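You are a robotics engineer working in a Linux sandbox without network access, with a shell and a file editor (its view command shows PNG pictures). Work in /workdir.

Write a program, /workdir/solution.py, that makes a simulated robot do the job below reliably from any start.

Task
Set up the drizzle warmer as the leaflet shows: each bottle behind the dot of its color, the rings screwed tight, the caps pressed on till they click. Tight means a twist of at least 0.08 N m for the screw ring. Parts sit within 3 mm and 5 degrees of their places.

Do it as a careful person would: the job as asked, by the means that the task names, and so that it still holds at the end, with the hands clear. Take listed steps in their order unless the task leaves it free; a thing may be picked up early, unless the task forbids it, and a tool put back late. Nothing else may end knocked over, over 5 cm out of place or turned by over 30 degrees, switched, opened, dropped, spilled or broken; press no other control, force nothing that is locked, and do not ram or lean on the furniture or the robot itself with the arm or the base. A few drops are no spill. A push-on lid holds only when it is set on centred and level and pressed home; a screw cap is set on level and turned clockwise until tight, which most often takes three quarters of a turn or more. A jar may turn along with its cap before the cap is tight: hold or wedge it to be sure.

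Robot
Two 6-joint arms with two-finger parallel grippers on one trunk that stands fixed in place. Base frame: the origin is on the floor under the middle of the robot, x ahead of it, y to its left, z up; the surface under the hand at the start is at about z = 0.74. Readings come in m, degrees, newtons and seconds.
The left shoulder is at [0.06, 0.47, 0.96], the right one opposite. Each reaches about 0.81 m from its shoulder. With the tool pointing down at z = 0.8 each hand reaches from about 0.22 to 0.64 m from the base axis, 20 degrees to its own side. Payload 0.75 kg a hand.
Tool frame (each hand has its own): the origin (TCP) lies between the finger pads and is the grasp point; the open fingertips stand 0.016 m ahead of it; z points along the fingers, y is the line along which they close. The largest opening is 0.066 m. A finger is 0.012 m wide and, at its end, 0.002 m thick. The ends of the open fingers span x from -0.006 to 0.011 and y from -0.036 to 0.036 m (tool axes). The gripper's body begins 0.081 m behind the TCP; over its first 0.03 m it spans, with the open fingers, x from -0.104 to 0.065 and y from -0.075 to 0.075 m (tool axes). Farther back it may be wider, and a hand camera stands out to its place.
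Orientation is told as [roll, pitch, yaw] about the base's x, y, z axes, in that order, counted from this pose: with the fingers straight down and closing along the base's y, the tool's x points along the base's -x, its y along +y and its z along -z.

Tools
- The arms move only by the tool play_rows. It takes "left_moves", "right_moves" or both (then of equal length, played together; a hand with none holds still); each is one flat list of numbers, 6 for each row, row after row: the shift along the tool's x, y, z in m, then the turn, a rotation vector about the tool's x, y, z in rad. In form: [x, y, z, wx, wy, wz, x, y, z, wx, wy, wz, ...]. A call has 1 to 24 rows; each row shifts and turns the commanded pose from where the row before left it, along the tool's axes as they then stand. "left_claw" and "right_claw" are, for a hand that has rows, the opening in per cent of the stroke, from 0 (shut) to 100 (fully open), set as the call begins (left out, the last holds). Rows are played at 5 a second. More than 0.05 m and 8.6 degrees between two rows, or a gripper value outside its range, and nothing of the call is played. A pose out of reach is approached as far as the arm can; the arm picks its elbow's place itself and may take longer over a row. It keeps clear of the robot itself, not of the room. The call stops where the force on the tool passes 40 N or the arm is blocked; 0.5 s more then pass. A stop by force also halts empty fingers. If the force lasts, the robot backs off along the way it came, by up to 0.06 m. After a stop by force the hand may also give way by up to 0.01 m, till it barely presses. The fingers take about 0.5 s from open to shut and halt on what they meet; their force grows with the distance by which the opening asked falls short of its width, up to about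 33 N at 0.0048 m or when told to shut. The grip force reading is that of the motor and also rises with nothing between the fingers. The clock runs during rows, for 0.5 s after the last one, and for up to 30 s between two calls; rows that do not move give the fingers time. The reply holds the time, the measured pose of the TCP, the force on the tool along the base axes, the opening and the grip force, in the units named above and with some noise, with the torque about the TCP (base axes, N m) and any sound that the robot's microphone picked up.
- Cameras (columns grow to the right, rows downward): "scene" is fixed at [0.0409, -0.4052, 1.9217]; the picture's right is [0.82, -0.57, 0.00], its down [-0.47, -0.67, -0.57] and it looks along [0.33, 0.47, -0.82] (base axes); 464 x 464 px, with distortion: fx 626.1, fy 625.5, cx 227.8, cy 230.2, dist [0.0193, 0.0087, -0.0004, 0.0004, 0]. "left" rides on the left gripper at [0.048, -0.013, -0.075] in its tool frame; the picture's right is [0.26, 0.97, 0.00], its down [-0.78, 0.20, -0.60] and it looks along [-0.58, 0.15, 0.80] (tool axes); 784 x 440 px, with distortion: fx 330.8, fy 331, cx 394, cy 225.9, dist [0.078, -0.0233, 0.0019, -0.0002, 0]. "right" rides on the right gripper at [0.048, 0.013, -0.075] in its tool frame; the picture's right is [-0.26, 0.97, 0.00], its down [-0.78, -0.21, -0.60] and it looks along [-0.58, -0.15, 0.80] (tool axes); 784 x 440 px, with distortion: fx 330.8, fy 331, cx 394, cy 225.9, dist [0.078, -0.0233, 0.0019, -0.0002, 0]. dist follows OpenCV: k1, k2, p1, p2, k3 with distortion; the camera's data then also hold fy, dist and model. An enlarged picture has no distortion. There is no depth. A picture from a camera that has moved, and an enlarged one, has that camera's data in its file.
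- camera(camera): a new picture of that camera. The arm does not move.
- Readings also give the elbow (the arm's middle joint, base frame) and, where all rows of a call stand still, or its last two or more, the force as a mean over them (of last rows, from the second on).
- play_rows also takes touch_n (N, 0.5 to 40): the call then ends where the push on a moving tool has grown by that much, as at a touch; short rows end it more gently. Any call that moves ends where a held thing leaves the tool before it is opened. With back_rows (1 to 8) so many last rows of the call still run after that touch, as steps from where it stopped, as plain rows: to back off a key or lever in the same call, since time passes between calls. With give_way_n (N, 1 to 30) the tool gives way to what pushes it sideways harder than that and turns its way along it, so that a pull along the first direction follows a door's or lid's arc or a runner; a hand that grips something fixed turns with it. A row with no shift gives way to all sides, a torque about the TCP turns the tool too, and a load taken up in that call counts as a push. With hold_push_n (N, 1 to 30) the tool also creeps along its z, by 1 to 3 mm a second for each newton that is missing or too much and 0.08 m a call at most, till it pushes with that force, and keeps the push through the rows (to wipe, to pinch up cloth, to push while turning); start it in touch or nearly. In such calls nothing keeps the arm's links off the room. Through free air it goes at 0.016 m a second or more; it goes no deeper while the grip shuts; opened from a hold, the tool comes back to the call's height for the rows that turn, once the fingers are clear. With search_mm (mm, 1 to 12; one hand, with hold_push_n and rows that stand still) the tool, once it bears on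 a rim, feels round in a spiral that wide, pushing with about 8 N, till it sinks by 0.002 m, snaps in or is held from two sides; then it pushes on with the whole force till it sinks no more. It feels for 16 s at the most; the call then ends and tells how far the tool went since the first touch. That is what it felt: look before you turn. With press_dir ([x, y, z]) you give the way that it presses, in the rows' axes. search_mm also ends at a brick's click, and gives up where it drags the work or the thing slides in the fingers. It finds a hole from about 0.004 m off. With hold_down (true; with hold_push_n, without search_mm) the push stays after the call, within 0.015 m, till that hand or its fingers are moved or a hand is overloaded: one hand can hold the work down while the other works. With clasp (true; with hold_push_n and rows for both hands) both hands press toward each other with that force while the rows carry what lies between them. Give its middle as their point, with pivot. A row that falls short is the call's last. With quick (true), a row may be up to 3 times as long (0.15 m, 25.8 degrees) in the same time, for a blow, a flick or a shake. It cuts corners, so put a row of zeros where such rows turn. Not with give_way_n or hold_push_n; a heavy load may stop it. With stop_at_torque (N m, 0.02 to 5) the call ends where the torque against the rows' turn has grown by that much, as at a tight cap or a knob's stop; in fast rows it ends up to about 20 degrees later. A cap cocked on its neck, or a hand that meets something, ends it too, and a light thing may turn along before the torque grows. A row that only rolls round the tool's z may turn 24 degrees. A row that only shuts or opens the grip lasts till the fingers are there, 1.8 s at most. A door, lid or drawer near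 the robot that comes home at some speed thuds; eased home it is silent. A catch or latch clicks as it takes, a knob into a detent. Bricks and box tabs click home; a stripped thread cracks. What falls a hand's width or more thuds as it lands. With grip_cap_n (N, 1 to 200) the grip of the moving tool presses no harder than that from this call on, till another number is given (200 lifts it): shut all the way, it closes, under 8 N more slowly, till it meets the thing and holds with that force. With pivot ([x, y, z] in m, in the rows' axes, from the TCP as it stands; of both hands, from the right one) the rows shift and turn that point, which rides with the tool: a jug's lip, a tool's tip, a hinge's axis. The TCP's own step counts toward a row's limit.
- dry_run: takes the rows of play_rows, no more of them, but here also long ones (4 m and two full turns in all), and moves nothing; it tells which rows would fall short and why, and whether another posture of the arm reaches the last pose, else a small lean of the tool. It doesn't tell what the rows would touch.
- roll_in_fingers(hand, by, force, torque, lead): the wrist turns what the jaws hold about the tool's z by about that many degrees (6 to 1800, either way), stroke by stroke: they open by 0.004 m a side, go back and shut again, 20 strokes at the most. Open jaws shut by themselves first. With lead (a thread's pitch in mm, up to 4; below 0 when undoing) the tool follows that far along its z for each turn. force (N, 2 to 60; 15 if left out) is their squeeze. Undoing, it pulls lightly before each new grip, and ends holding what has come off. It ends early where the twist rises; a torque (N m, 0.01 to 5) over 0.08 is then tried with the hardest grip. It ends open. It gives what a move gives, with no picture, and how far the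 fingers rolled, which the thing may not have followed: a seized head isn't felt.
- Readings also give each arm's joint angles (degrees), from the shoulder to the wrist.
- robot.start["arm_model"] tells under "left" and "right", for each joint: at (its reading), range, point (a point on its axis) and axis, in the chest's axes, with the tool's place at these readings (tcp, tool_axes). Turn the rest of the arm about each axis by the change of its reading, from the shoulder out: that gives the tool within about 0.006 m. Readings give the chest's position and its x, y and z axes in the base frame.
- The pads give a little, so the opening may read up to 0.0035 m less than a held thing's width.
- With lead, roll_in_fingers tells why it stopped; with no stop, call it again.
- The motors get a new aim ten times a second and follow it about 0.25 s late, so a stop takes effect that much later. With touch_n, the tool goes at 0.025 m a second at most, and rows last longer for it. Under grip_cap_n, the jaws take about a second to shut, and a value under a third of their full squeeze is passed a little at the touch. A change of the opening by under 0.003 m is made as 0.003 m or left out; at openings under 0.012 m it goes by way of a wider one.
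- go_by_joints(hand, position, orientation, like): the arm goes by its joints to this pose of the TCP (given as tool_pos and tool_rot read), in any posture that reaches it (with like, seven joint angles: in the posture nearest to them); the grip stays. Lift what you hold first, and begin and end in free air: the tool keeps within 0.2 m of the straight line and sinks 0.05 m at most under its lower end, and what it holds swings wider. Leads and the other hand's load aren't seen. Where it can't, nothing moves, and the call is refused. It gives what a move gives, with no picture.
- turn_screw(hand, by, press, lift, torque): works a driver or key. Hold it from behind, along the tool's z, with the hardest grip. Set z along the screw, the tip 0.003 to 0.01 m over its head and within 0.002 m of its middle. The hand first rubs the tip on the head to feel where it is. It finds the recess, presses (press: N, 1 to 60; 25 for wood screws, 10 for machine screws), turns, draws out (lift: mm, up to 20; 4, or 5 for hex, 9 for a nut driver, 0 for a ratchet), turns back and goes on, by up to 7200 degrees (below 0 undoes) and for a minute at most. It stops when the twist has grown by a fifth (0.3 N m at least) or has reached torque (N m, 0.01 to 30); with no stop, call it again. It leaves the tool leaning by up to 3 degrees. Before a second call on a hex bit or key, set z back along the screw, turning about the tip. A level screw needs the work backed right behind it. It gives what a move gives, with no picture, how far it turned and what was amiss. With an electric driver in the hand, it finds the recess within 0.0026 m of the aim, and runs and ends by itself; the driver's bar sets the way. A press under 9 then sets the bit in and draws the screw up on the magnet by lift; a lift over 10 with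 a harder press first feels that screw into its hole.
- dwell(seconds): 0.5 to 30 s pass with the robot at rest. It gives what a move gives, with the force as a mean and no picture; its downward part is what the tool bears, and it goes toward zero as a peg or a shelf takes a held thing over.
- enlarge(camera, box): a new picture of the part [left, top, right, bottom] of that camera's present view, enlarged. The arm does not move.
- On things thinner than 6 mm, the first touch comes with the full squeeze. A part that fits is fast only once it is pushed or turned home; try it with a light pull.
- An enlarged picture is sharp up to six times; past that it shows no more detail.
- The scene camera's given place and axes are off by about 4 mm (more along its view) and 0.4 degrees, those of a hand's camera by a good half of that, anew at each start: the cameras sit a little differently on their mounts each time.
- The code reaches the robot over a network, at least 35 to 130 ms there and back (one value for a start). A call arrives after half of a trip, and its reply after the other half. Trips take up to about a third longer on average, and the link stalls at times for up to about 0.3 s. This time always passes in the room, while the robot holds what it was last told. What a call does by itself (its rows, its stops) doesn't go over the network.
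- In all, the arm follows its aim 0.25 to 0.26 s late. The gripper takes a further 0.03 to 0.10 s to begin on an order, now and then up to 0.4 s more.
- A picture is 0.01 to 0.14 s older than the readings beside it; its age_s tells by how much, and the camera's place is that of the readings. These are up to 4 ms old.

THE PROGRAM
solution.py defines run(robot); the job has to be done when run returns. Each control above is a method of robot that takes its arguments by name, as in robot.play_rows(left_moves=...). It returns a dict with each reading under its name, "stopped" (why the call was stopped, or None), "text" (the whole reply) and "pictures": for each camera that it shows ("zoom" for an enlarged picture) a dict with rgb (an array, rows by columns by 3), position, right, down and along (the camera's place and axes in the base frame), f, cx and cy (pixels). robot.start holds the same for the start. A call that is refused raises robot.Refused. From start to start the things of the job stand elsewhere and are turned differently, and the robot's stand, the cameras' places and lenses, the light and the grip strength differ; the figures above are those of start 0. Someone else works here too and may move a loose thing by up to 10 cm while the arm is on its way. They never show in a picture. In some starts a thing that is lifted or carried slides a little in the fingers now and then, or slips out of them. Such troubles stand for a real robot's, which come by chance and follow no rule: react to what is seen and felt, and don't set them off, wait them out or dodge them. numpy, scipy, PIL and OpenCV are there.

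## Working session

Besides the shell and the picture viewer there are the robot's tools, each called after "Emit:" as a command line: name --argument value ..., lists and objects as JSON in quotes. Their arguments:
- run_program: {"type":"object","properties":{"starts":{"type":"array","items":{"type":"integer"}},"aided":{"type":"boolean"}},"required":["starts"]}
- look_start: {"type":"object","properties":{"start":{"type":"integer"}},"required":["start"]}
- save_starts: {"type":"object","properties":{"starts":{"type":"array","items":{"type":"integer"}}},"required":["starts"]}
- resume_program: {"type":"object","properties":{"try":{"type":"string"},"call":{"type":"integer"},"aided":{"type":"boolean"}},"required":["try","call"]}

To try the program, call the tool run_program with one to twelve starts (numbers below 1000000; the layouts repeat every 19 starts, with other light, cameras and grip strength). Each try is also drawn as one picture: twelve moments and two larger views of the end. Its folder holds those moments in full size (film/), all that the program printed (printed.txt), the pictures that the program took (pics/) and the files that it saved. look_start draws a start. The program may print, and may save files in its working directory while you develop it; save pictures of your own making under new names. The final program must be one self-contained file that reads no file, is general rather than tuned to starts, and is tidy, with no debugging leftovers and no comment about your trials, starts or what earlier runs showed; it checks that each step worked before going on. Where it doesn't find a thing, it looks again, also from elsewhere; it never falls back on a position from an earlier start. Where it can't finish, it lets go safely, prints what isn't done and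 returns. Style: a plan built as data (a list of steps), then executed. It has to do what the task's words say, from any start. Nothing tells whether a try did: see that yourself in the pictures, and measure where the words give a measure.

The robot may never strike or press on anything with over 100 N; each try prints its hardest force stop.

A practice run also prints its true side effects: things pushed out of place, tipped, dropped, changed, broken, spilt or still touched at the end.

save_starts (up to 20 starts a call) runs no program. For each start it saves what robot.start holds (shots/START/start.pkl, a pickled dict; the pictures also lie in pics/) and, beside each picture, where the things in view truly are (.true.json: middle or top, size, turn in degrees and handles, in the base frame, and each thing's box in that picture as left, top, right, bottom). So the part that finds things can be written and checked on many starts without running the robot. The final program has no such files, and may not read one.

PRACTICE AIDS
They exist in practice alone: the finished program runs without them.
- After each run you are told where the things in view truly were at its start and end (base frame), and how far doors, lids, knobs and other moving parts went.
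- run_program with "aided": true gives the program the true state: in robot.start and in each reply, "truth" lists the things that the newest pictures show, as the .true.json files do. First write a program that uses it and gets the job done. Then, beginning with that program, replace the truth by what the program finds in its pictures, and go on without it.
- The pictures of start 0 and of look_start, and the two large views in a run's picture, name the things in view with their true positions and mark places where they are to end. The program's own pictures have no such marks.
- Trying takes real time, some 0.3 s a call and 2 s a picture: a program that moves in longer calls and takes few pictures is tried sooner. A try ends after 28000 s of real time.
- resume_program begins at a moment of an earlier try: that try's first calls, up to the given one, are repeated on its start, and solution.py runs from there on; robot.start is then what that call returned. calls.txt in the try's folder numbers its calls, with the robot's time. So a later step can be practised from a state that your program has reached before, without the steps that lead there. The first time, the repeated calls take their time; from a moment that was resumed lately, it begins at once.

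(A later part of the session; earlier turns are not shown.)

View /workdir/tmp/m1.png

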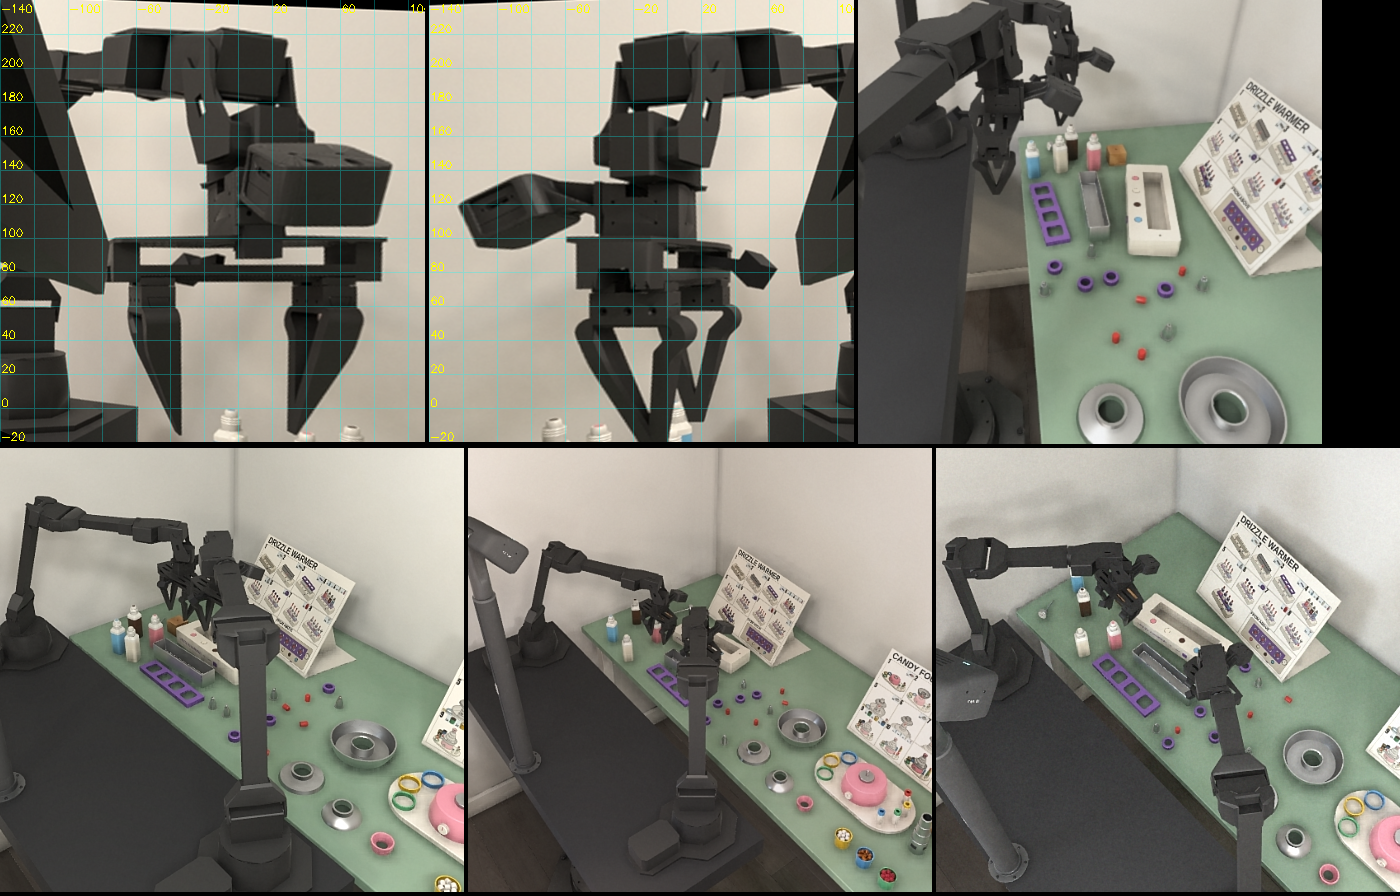

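```bash
cd /workdir && cat build.sh && wc -l src/*.py exp/*.py && cat src/00_head.py src/10_geom.py src/20_kin.py src/25_view.py
```

```text
#!/bin/bash
# build.sh [extra files appended]
cd /workdir; cat src/[0-9]*.py "$@" > solution.py; python -m py_compile solution.py
    24 src/00_head.py
    84 src/10_geom.py
    66 src/20_kin.py
    92 src/25_view.py
   238 src/26_shape.py
    69 src/27_parts.py
   212 src/30_arm.py
   129 src/40_calib.py
    79 exp/ba.py
    47 exp/base.py
    75 exp/boxfit.py
    46 exp/cal0.py
     7 exp/crop.py
    37 exp/dev.py
     6 exp/f1.py
    48 exp/f2.py
    45 exp/f3.py
    14 exp/h1.py
    22 exp/h2.py
    16 exp/h3.py
     5 exp/h4.py
    21 exp/h5.py
     9 exp/h6.py
    18 exp/hough.py
   109 exp/kit.py
    22 exp/lay.py
    13 exp/m1.py
    18 exp/m2.py
    31 exp/model.py
    20 exp/mount.py
    20 exp/noise.py
    17 exp/quant.py
     6 exp/sheet.py
    10 exp/t3.py
    40 exp/t_cal.py
    28 exp/t_cal2.py
    46 exp/x_geo.py
    10 exp/x_lin.py
    19 exp/x_mot.py
    16 exp/x_noz.py
    19 exp/x_q.py
    23 exp/x_ring.py
    22 exp/x_v.py
  1898 total
"""Sets up the drizzle warmer as its leaflet shows.

The arms first calibrate themselves from their own pictures. The plan (see PLAN) is then
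worked off step by step; every step looks, acts and checks its result.
Lengths are in metres and angles in radians unless a name or a docstring says otherwise.
"""
import itertools

import cv2
import numpy as np
from scipy import ndimage, sparse
from scipy.spatial import ConvexHull
from scipy.spatial.transform import Rotation

MM = 0.001
DEG = np.pi / 180
X, Y, Z = np.eye(3)
TABLE = 0.74


class Setback(Exception):
    """An attempt did not work out; the step may be tried again."""


# ---------------------------------------------------------------------------------------------
# Frames
# ---------------------------------------------------------------------------------------------

def turn(vector):
    """Rotation matrix of a rotation vector."""
    return cv2.Rodrigues(np.asarray(vector, float))[0]


def rotvec(matrix):
    return Rotation.from_matrix(matrix).as_rotvec()


def frame(position=(0, 0, 0), axes=np.eye(3)):
    out = np.eye(4)
    out[:3, :3], out[:3, 3] = axes, position
    return out


def flat(x, y, z, yaw=0.0):
    return frame((x, y, z), turn(Z * yaw))


def inverse(pose):
    return frame(-pose[:3, 3] @ pose[:3, :3], pose[:3, :3].T)


def apply(pose, points):
    return np.asarray(points, float) @ pose[:3, :3].T + pose[:3, 3]


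def shifted(pose, step):
    return frame(pose[:3, 3] + step, pose[:3, :3])


def nudged(pose, twist):
    """The pose shifted by twist[:3] and turned about its own origin by twist[3:]."""
    return frame(pose[:3, 3] + twist[:3], turn(twist[3:]) @ pose[:3, :3])


def difference(pose, other):
    """The twist that nudges `other` onto `pose`."""
    return np.r_[pose[:3, 3] - other[:3, 3], rotvec(pose[:3, :3] @ other[:3, :3].T)]


def swung(pose, point, vector):
    """The pose turned by a rotation vector about a point."""
    spin = turn(vector)
    return frame(point + spin @ (pose[:3, 3] - point), spin @ pose[:3, :3])


def norm(vector):
    return float(np.linalg.norm(vector))


def unit(vectors):
    return vectors / np.maximum(np.linalg.norm(vectors, axis=-1, keepdims=True), 1e-12)


def wrap(angle, period=2 * np.pi):
    return (angle + period / 2) % period - period / 2


def heading(vector):
    return np.arctan2(vector[1], vector[0])


def yaw_of(pose):
    return heading(pose[:3, 0])


def lean_of(pose):
    """Angle between the pose's z axis and the vertical."""
    return np.arccos(np.clip(pose[2, 2], -1, 1))


DOWN = np.diag([-1.0, 1.0, -1.0])


def hand_pose(position, yaw, tilt=0.0):
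    """Tool pose that faces `yaw` and points `tilt` forward of straight down."""
    return frame(position, turn(Z * yaw) @ turn(-Y * tilt) @ DOWN)


# ---------------------------------------------------------------------------------------------
# Arm kinematics
# ---------------------------------------------------------------------------------------------

UPPER_ARM = np.array([0.05955, 0.0, 0.3])
FOREARM = 0.3
HAND = 0.1997
JOINT_LOW = np.array([-170, -95, 28, -165, 8, -170]) * DEG
JOINT_HIGH = np.array([170, 66, 170, 165, 122, 170]) * DEG
LUMPED_MASSES = (1.0, 0.8, 0.9)


class Linkage:
    """Joints: azimuth, shoulder, elbow, forearm roll, wrist pitch, tool spin."""

    def __init__(self, shoulder):
        self.shoulder = np.asarray(shoulder, float)

    def chain(self, q):
        """Tool pose, and the axis and a point of every joint."""
        base = turn(Z * q[0])
        elbow = self.shoulder + base @ turn(Y * q[1]) @ UPPER_ARM
        forearm = base @ turn(Y * (q[1] + q[2]))
        wrist = elbow + forearm[:, 2] * FOREARM
        rolled = forearm @ turn(Z * q[3])
        tool = rolled @ turn(Y * q[4]) @ turn(Z * q[5])
        axes = np.array([Z, base[:, 1], base[:, 1], forearm[:, 2], rolled[:, 1], tool[:, 2]])
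        points = np.array([self.shoulder, self.shoulder, elbow, wrist, wrist, wrist])
        return frame(wrist + tool[:, 2] * HAND, tool), axes, points

    def pose(self, q):
        return self.chain(q)[0]

    def jacobian(self, q):
        tool, axes, points = self.chain(q)
        return np.vstack([np.cross(axes, tool[:3, 3] - points).T, axes.T])

    def gravity(self, q):
        """Rough torque of the arm's own weight on every joint."""
        tool, axes, points = self.chain(q)
        places = (points[2], points[3], points[3] + tool[:3, 2] * HAND / 2)
        torque = np.zeros(6)
        for mass, place, joints in zip(LUMPED_MASSES, places, (2, 3, 6)):
            torque[:joints] -= 9.8 * mass * np.cross(axes, place - points)[:joints, 2]
        return torque

    def joints(self, pose):
        """Elbow-up posture for a tool pose; the arm is stretched toward one out of reach."""
        reach = pose[:3, 3] - HAND * pose[:3, 2] - self.shoulder
        upper, bend = norm(UPPER_ARM), np.arctan2(UPPER_ARM[0], UPPER_ARM[2])
        span = np.clip(norm(reach), 0.02, upper + FOREARM - 1e-6)
        azimuth = heading(reach)
        shoulder = (np.arctan2(norm(reach[:2]), reach[2]) - bend
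                    - np.arccos((upper ** 2 + span ** 2 - FOREARM ** 2) / (2 * upper * span)))
        elbow = np.arccos((span ** 2 - upper ** 2 - FOREARM ** 2) / (2 * upper * FOREARM)) + bend
        wrist = (turn(Z * azimuth) @ turn(Y * (shoulder + elbow))).T @ pose[:3, :3]
        return np.array([azimuth, shoulder, elbow, heading(wrist[:, 2]),
                         np.arccos(np.clip(wrist[2, 2], -1, 1)),
                         np.arctan2(wrist[2, 1], -wrist[2, 0])])

    def margin(self, pose):
        """How far the nearest joint is from its working limit; negative if out of reach."""
        q = self.joints(pose)
        return min((q - JOINT_LOW).min(), (JOINT_HIGH - q).min())


# ---------------------------------------------------------------------------------------------
# Pictures
# ---------------------------------------------------------------------------------------------

class View:
    """A picture with its lens and the calibrated pose of its camera."""

    def __init__(self, picture, arm=None):
        self.rgb = np.ascontiguousarray(picture["rgb"], np.uint8)
        self.size = np.array(self.rgb.shape[1::-1])
        self.focal = np.array([picture["f"], picture.get("fy", picture["f"])])
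        self.centre = np.array([picture["cx"], picture["cy"]])
        self.bend = np.array(picture.get("dist", np.zeros(5)), float)
        self.arm, self.cache = arm, {}
        if arm:
            self.joints, self.opening = arm.q.copy(), arm.opening
            self.pose, self.tool = arm.camera_pose(arm.q, arm.errors), arm.here
        else:
            self.tool = None
            self.pose = frame(picture["position"],
                              np.array([picture[k] for k in ("right", "down", "along")]).T)

    @property
    def eye(self):
        return self.pose[:3, 3]

    def pixels(self, local):
        """Pixels of points given in the camera's frame."""
        spot = local[..., :2] / np.maximum(local[..., 2:], 0.005)
        x, y = spot[..., 0], spot[..., 1]
        k1, k2, p1, p2, _ = self.bend
        square = np.minimum(x * x + y * y, 2.2)
        skew = np.stack([2 * p1 * x * y + p2 * (square + 2 * x * x),
                         p1 * (square + 2 * y * y) + 2 * p2 * x * y], -1)
        return (spot * (1 + k1 * square + k2 * square ** 2)[..., None] + skew) * self.focal + self.centre

    def project(self, points):
        return self.pixels((np.asarray(points) - self.eye) @ self.pose[:3, :3])

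    def normalised(self, pixels):
        lens = np.array([[self.focal[0], 0, self.centre[0]], [0, self.focal[1], self.centre[1]], [0, 0, 1]])
        spots = np.asarray(pixels, float).reshape(-1, 1, 2)
        return cv2.undistortPointsIter(spots, lens, self.bend, None, None, (3, 20, 1e-8))[:, 0]

    def rays(self, pixels):
        spots = self.normalised(pixels)
        return unit(np.c_[spots, np.ones(len(spots))]) @ self.pose[:3, :3].T

    def at_height(self, pixels, height):
        rays = self.rays(pixels)
        return self.eye + rays * ((height - self.eye[2]) / np.minimum(rays[:, 2:], -0.02))

    def scale(self, point):
        """Pixels per metre at a point."""
        return self.focal[0] / max((point - self.eye) @ self.pose[:3, 2], 0.02)

    def shows(self, points, border=0):
        spots = self.project(points)
        ahead = (np.asarray(points) - self.eye) @ self.pose[:3, 2] > 0.02
        return ahead & np.all((spots > border) & (spots < self.size - 1 - border), axis=-1)

    def behind_fingers(self, points, margin=0.8 * MM):
        """Whether a finger of the camera's own hand stands between points and the lens."""
        hidden = np.zeros(len(points), bool)
        if self.tool is None:
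            return hidden
        for side, planes in itertools.product((1, -1), FINGER_PLANES):
            ends = apply(inverse(self.tool), np.vstack([self.eye, points])) * [1, side, 1] - Y * self.opening / 2
            heights = ends @ planes[:, :3].T + planes[:, 3] - margin
            rise = heights[1:] - heights[0]
            crossing = -heights[0] / np.where(abs(rise) < 1e-9, 1e-9, rise)
            enters = np.where(rise < 0, crossing, 0).max(1)
            leaves = np.where(rise >= 0, crossing, 1).min(1)
            hidden |= np.maximum(enters, 0) < np.minimum(leaves, 1)
        return hidden

    def fingers(self, margin):
        """Mask of the pixels that the camera's own fingers cover."""
        grid = np.stack(np.meshgrid(*(np.arange(2, n, 4) for n in self.size)), -1)
        hidden = self.behind_fingers(self.eye + self.rays(grid), margin).reshape(grid.shape[:2])
        return cv2.resize(hidden.astype(np.uint8), tuple(self.size), interpolation=cv2.INTER_NEAREST) > 0

    @property
    def faint(self):
        """Contrast per pixel at which an edge begins to stand out of this picture's grain."""
        if "faint" not in self.cache:
            smooth = np.log(cv2.GaussianBlur(self.rgb.astype(np.float32), (0, 0), 1.0) + 20)
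            grain = np.linalg.norm(np.diff(smooth[::3], axis=1), axis=2)
            self.cache["faint"] = 0.008 + 1.5 * float(np.percentile(grain, 35))
        return self.cache["faint"]
```

```bash
cd /workdir && cat src/26_shape.py src/27_parts.py
```

```text
# ---------------------------------------------------------------------------------------------
# Shapes, and fitting their outlines to pictures
# ---------------------------------------------------------------------------------------------

# How the colour changes across an edge, going outward; ANY takes every change.
ANY, LIGHT_IN, DARK_IN, PURPLE_IN, RED_IN = range(5)
CUES = unit(np.array([[0, 0, 0], [-1, -1, -1], [1, 1, 1], [-1, 2, -1], [-2, 1, 1.0]])).astype(np.float32)
BINS = 16
MARCH = np.cumsum(0.6 * MM * 1.13 ** np.arange(28))


class Loft:
    """A stack of circles (z, radius) or rounded boxes (z, half x, half y, radius), given in mm.

    `rims` and `limbs` name the levels and the side bands whose edges show, each with its cue.
    """

    def __init__(self, levels, at=(0, 0), hollow=False, rims=None, limbs=None):
        rows = [row if len(row) == 4 else (row[0], row[1], row[1], row[1]) for row in levels]
        self.levels, self.at = np.array(rows, float) * MM, np.array([*at, 0.0]) * MM
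        self.hollow, self.rims, self.limbs = hollow, rims or {}, limbs or {}

    def rim(self, level, angles):
        """Points of a level whose outward directions have these angles."""
        z, half_x, half_y, radius = self.levels[level]
        out = np.c_[np.cos(angles), np.sin(angles), np.zeros(len(angles))]
        return self.at + np.sign(out) * [half_x - radius, half_y - radius, 0] + out * radius + Z * z, out

    def contains(self, points, slack):
        """Whether points lie more than `slack` inside the side walls."""
        local, z = points - self.at, self.levels[:, 0]
        half_x, half_y, radius = (np.interp(local[..., 2], z, self.levels[:, k]) for k in (1, 2, 3))
        dx, dy = abs(local[..., 0]) - half_x + radius, abs(local[..., 1]) - half_y + radius
        gap = np.hypot(np.maximum(dx, 0), np.maximum(dy, 0)) + np.minimum(np.maximum(dx, dy), 0) - radius
        return (gap < -slack) & (local[..., 2] > z[0] + slack) & (local[..., 2] < z[-1] - slack)

    def edges(self, eye, spacing):
        """Samples of the edges seen from `eye`, as (points, tangents, outward directions, cue)."""
        angles = (np.arange(97) + 0.5) * 2 * np.pi / 96
        for level, cue in self.rims.items():
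            points, out = self.rim(level, angles)
            way = np.r_[0, np.cumsum(np.linalg.norm(np.diff(points, axis=0), axis=1))]
            stops = np.linspace(0, way[-1], max(12, int(way[-1] / spacing)), endpoint=False)
            points, out = (np.stack([np.interp(stops, way, c) for c in a.T], 1) for a in (points, out))
            yield points, np.cross(Z, unit(out)), unit(out), cue
        for band, cue in self.limbs.items():
            (low, out), (high, _) = self.rim(band, angles), self.rim(band + 1, angles)
            facing = (np.cross(np.cross(Z, out), high - low) * (eye - low)).sum(1)
            for k in np.nonzero(facing[:-1] * facing[1:] < 0)[0]:
                share = facing[k] / (facing[k] - facing[k + 1])
                angle = angles[k:k + 1] + share * (angles[1] - angles[0])
                (start, normal), (end, _) = self.rim(band, angle), self.rim(band + 1, angle)
                yield (*line_samples(start[0], end[0], normal[0], spacing), cue)


def line_samples(start, end, outward, spacing):
    count = max(2, int(norm(end - start) / spacing))
    points = start + (np.arange(count)[:, None] + 0.5) / count * (end - start)
    return points, np.tile(unit(end - start), (count, 1)), np.tile(outward, (count, 1))


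class Shape:
    """A solid made of lofts, less the hollow ones."""

    def __init__(self, *lofts):
        self.lofts = lofts
        solid = [loft for loft in lofts if not loft.hollow]
        self.height = max(loft.levels[:, 0].max() for loft in solid)
        self.half = np.max([loft.levels[:, 1:3].max(0) + abs(loft.at[:2]) for loft in solid], axis=0)
        self.radius = max(norm(self.half - solid[0].levels[0, 3]) + solid[0].levels[0, 3], self.half.max())

    def contains(self, points, slack=0.15 * MM):
        inside = np.any([loft.contains(points, slack) for loft in self.lofts if not loft.hollow], axis=0)
        for loft in self.lofts:
            if loft.hollow:
                inside &= ~loft.contains(points, -slack)
        return inside

    def hides(self, points, eye, slack=0.15 * MM):
        """Whether the solid stands between points and the eye (both in its own frame)."""
        ways = unit(eye - points)
        reach = norm([self.radius, self.height / 2])
        first = np.maximum(((Z * self.height / 2 - points) * ways).sum(1) - reach, 0)
        steps = np.r_[MARCH, np.linspace(0, 2 * reach, 30)[1:]]
        return self.contains(points[:, None] + ways[:, None] * (first[:, None] + steps)[..., None], slack).any(1)

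    def edges(self, eye, spacing):
        return [edge for loft in self.lofts for edge in loft.edges(eye, spacing)]


class Outline:
    """The samples of a posed shape's edges that one view shows."""

    def __init__(self, shape, pose, view, others=(), pixels=6.0):
        eye = apply(inverse(pose), view.eye)
        edges = shape.edges(eye, max(pixels / view.scale(pose[:3, 3]), shape.radius / 45))
        points, tangents, outward = (np.vstack([edge[k] for edge in edges]) for k in range(3))
        cues = np.concatenate([np.full(len(edge[0]), edge[3]) for edge in edges])
        facing = ~shape.hides(points, eye)
        points = apply(pose, points)
        spots = view.project(points)
        along = unit(view.project(points + 1e-4 * tangents @ pose[:3, :3].T) - spots)
        normals = np.c_[-along[:, 1], along[:, 0]]
        out = ((view.project(points + 1e-4 * outward @ pose[:3, :3].T) - spots) * normals).sum(1)
        shown = facing & view.shows(points, 4)
        if shape is not FINGERTIPS:
            shown &= ~view.behind_fingers(points)
        for other, place in others:
            if shown.any():
                shown[shown] = ~other.hides(apply(inverse(place), points[shown]),
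                                            apply(inverse(place), view.eye), -0.7 * MM)
        self.view, self.share = view, shown.sum() / max(facing.sum(), 1)
        self.points, self.spots, self.cues = points[shown], spots[shown], cues[shown]
        self.normals = (normals * np.where(out < 0, -1, 1)[:, None])[shown]

    def slopes(self, origin, freedom):
        """Pixel motion of every sample for each column of `freedom` (twists about `origin`)."""
        moves = freedom[:3].T[:, None] + np.cross(freedom[3:].T[:, None], self.points - origin)
        return (self.view.project(self.points + 0.01 * moves) - self.spots).transpose(1, 2, 0) / 0.01

    def nearest_edges(self, reach=4):
        """Distance along each normal to the best edge near the sample, and that edge's clearness."""
        steps = np.arange(-reach - 3, reach + 3.1, 0.5)
        along = self.normals[:, ::-1] * [-1, 1]
        grid = (self.spots[:, None] + steps[:, None] * self.normals[:, None]).astype(np.float32)
        colours = self.view.rgb.astype(np.float32)
        lines = np.mean([cv2.remap(colours, grid + (k * along[:, None]).astype(np.float32), None,
                                   cv2.INTER_LINEAR, borderMode=cv2.BORDER_REPLICATE)
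                         for k in (-2, -1, 0, 1, 2)], axis=0)
        change = 2 * ndimage.gaussian_filter1d(lines, 1.6, axis=1, order=1) / (lines.mean(1, keepdims=True) + 20)
        strength = np.where((self.cues == ANY)[:, None], np.linalg.norm(change, axis=2),
                            np.einsum("nkc,nc->nk", change, CUES[self.cues]))
        before, here, after = strength[:, :-2], strength[:, 1:-1], strength[:, 2:]
        peaks = np.where((here >= before) & (here > after), clearness(here, self.view), 0)
        best = (peaks * np.exp(-0.5 * (steps[1:-1] / (0.6 * reach)) ** 2)).argmax(1)
        a, b, c, clear = (values[np.arange(len(best)), best] for values in (before, here, after, peaks))
        return steps[1:-1][best] + 0.25 * np.clip((c - a) / np.maximum(2 * b - a - c, 1e-6), -1, 1), clear


def clearness(strength, view):
    """Maps an edge's contrast per pixel to 0..1."""
    power = np.maximum(strength, 0) ** 2
    return power / (power + view.faint ** 2)


def edge_maps(view, cue, shrink, slack):
    """For every direction, how clearly an edge of this cue lies within `slack` of each pixel."""
    if (cue, shrink) not in view.cache:
        small = cv2.resize(view.rgb, None, fx=1 / shrink, fy=1 / shrink, interpolation=cv2.INTER_AREA)
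        smooth = np.log(cv2.GaussianBlur(small.astype(np.float32), (0, 0), 0.9) + 20)
        dx, dy = (cv2.Sobel(smooth, cv2.CV_32F, i, 1 - i, scale=0.125) for i in (1, 0))
        if cue == ANY:
            xx, xy, yy = (dx * dx).sum(2), (dx * dy).sum(2), (dy * dy).sum(2)
            size, angle = np.sqrt(xx + yy), 0.5 * np.arctan2(2 * xy, xx - yy)
        else:
            size, angle = cv2.cartToPolar(dx @ CUES[cue], dy @ CUES[cue])
        clear = 255 * clearness(size, view) * (0.4 + 0.6 * size / (cv2.dilate(size, np.ones((3, 3))) + 1e-6))
        agree = [np.cos(angle - k * np.float32(2 * np.pi / BINS)) for k in range(BINS)]
        view.cache[cue, shrink] = [(clear * np.square(np.square(a * a * (a > 0) if cue else a * a))).astype(np.uint8)
                                   for a in agree]
    if not slack:
        return np.array(view.cache[cue, shrink])
    box = (2 * slack + 1,) * 2
    return np.array([cv2.blur(cv2.dilate(m, np.ones(box)), box) for m in view.cache[cue, shrink]])


def search(outlines, origin, freedom):
    """Coarse to fine: the mix of the freedoms that lays most samples on edges."""
    random = np.random.default_rng(0)
    outlines = [o for o in outlines if len(o.points)]
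    slopes = [o.slopes(origin, freedom) for o in outlines]
    sway = np.sqrt(np.vstack([(s ** 2).sum(1) for s in slopes]).mean(0))
    trials = 1.3 * random.normal(size=(3000, len(sway)))
    blur = max(norm(sway) / 7, 1.0)
    for _ in range(5):
        score, count = -0.006 * (trials ** 2).sum(1), sum(min(len(o.points), 160) for o in outlines)
        for outline, slope in zip(outlines, slopes):
            some = np.linspace(0, len(slope) - 1, min(len(slope), 160)).astype(int)
            shrink = 2 if outline.view.focal[0] > 600 or blur > 3 else 1
            bins = np.round(np.arctan2(*outline.normals[some].T[::-1]) * BINS / (2 * np.pi)).astype(int) % BINS
            spots = (outline.spots[some, :, None] + slope[some] @ trials.T + 0.5) / shrink
            for cue in set(outline.cues[some]):
                maps = edge_maps(outline.view, cue, shrink, int(blur / shrink))
                own = outline.cues[some] == cue
                u, v = (np.clip(spots[own, k], 0, maps.shape[2 - k] - 1).astype(int) for k in (0, 1))
                score += maps[bins[own, None], v, u].sum(0) / (255.0 * count)
        best = trials[np.argsort(-score)[:60]]
        jitter = np.minimum(0.8 * blur / np.maximum(sway, 1e-6), 0.4)
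        trials = np.vstack([best, np.repeat(best, 24, 0) + jitter * random.normal(size=(1440, len(sway)))])
        blur = max(blur * 0.55, 0.7)
    return best[0]


class Fit:
    """A shape fitted to views, starting from `pose` and free along the 1-sigma twists in `freedom`.

    `support` is the share of the shown outline that lies on edges, `share` how much of it shows.
    """

    def __init__(self, shape, pose, views, freedom, others=(), coarse=True):
        self.pose, self.support, self.share = pose, 0.0, 0.0
        origin, state = pose[:3, 3], np.zeros(freedom.shape[1])
        for reach in ([None] if coarse else []) + [4, 3, 2, 2]:
            self.outlines = [o for o in (Outline(shape, self.pose, v, others) for v in views) if len(o.points)]
            if sum(len(o.points) for o in self.outlines) < 12:
                self.support = 0.0
                return
            if reach is None:
                state = search(self.outlines, origin, freedom)
            else:
                state = self.refined(state, freedom, reach)
            self.pose = nudged(pose, freedom @ state)
        self.share = max(o.share for o in self.outlines)

    def refined(self, state, freedom, reach):
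        slope = np.vstack([np.einsum("nak,na->nk", o.slopes(self.pose[:3, 3], freedom), o.normals)
                           for o in self.outlines])
        gap, clear = np.hstack([o.nearest_edges(reach) for o in self.outlines])
        near = np.concatenate([np.full(len(o.points), np.hypot(0.7, 0.1 * MM * o.view.scale(self.pose[:3, 3])))
                               for o in self.outlines])
        change = np.zeros(len(state))
        for _ in range(4):
            agree = clear / (1 + ((gap - slope @ change) / near) ** 2) ** 2
            weight = agree / near ** 2 * min(1, 60 / len(gap))
            normal = slope.T @ (slope * weight[:, None]) + np.eye(len(state))
            change = np.linalg.solve(normal, slope.T @ (weight * gap) - state)
        self.support = float((clear / (1 + ((gap - slope @ change) / (1.5 * near)) ** 4)).mean())
        self.covariance = freedom @ np.linalg.inv(normal) @ freedom.T
        return state + change


def freedoms(shift=(0, 0, 0), spin=(0, 0, 0), axes=np.eye(3), lever=(0, 0, 0)):
    """Twists along and about `axes` (mm, degrees); `lever` leads from the turns' centre to the origin."""
    shifts = [np.r_[axis * size * MM, 0, 0, 0] for axis, size in zip(axes.T, shift) if size]
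    spins = [np.r_[np.cross(axis, lever), axis] * size * DEG for axis, size in zip(axes.T, spin) if size]
    return np.array(shifts + spins).T


# ---------------------------------------------------------------------------------------------
# The kit and the gripper. Every part's origin is the middle of its foot. The warmer's origin lies
# under the middle of its well, its x axis runs along the well and its dots are on the -y side.
# ---------------------------------------------------------------------------------------------

SLOT_X = (-84, -28, 28, 84)
DOT_Y, DOT_RADIUS = -46, 9.4
PROBE_HOLE = (135, 0)

WARMER = Shape(
    Loft([(0, 152, 56, 8), (50, 152, 56, 8)], at=(0, -12), rims={1: LIGHT_IN}),
    Loft([(16, 115.8, 25.8, 1.5), (50, 115.8, 25.8, 1.5)], hollow=True, rims={1: DARK_IN}),
    Loft([(20, 2.6, 2.6, 1.6), (50, 2.6, 2.6, 1.6)], at=PROBE_HOLE, hollow=True, rims={1: DARK_IN}),
    *[Loft([(49.9, DOT_RADIUS), (50, DOT_RADIUS)], at=(x, DOT_Y), rims={1: DARK_IN}) for x in SLOT_X])
LINER = Shape(
    Loft([(0, 114.8, 24.8, 5.5), (45.2, 114.8, 24.8, 5.5)], rims={1: PURPLE_IN}),
    Loft([(2, 112.6, 22.6, 4), (46, 112.6, 22.6, 4)], hollow=True))
COVER = Shape(
    Loft([(0, 119, 29, 1), (13, 119, 29, 1)], rims={1: PURPLE_IN}),
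    Loft([(0, 116, 26, 1), (9, 116, 26, 1)], hollow=True),
    *[Loft([(9, 18.8, 18.8, 7), (13, 18.8, 18.8, 7)], at=(x, 0), hollow=True, rims={0: ANY, 1: ANY}) for x in SLOT_X])
BOTTLE = Shape(
    Loft([(0, 18, 18, 6.5), (78, 18, 18, 6.5), (86, 12.5, 12.5, 4.5)], rims={0: ANY, 1: ANY}, limbs={0: ANY}),
    Loft([(86, 11.5), (93, 11.5), (94, 12.2), (100.5, 12.2), (102, 11.4)], rims={4: ANY}),
    Loft([(102, 7.9), (107.8, 7.9), (110, 6.5)], rims={2: ANY}, limbs={0: ANY}),
    Loft([(110, 5), (110.05, 5)], rims={1: DARK_IN}))
NOZZLE = Shape(
    Loft([(0, 12), (2, 12)], rims={1: ANY}),
    Loft([(2, 9.5), (13, 9.5), (24, 6.05)], rims={0: ANY, 2: ANY}, limbs={0: ANY, 1: ANY}),
    Loft([(24, 4), (31.3, 4), (33, 2.8)], rims={2: ANY}, limbs={0: ANY}),
    Loft([(30, 1.3), (33, 1.3)], hollow=True, rims={1: DARK_IN}))
RING = Shape(
    Loft([(0, 16.4), (13, 16.4), (14, 15.6)], rims={0: ANY, 1: PURPLE_IN}, limbs={0: ANY}),
    Loft([(0, 13), (11.3, 13), (11.4, 10.3), (14, 10.3)], hollow=True, rims={3: ANY}))
CAP = Shape(
    Loft([(0, 7), (9.4, 7), (16, 7), (18, 6.3), (19, 5.4)], rims={0: ANY, 1: ANY, 3: ANY, 4: ANY}, limbs={0: ANY, 1: ANY}),
    Loft([(0, 4.3), (9, 4.3)], hollow=True, rims={0: DARK_IN}))
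PROBE = Shape(
    Loft([(68, 14.5), (80, 14.5)], rims={0: ANY, 1: ANY}, limbs={0: ANY}),
    Loft([(0, 0.5), (3, 1.6), (68, 1.6)], limbs={0: ANY, 1: ANY}))

# One finger in the tool frame (mm), with y counted outward from its tip.
FINGER_PIECES = [np.array([[-0.9, 0, 16.3], [9.4, 0, 16.5], [9.4, 2, 16.5], [-0.9, 2, 16.3],
                           [-24, 6.3, -48], [20.3, 5.4, -38], [20.3, 24.4, -38], [-24, 30, -48]]),
                 np.array([(x, y, z) for x, z in ((15, -37), (26, -45), (28, -51), (25, -57), (20, -71),
                                                  (-31, -71), (-30, -50)) for y in (6, 30)])]
FINGER_PLANES = [ConvexHull(piece * MM).equations for piece in FINGER_PIECES]
FINGER_EDGES = [([9.38, 0, 16.51], [-0.87, -0.16, 16.2], Z),
                ([-0.87, -0.16, 16.2], [-15.22, 3.78, -23.8], -X),
                ([9.19, 2.89, 14.56], [14.97, 14.44, -13.44], X)]


class Fingertips:
    """The edges that the open fingers show against the room."""
    radius = 0.04

    @staticmethod
    def edges(eye, spacing):
        return [(*line_samples(*((np.array([start, end]) * MM + Y * STROKE / 2) * [1, side, 1]), out, spacing), DARK_IN)
                for start, end, out in FINGER_EDGES for side in (1, -1)]

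    @staticmethod
    def hides(points, eye):
        return np.zeros(len(points), bool)


FINGERTIPS = Fingertips()
```

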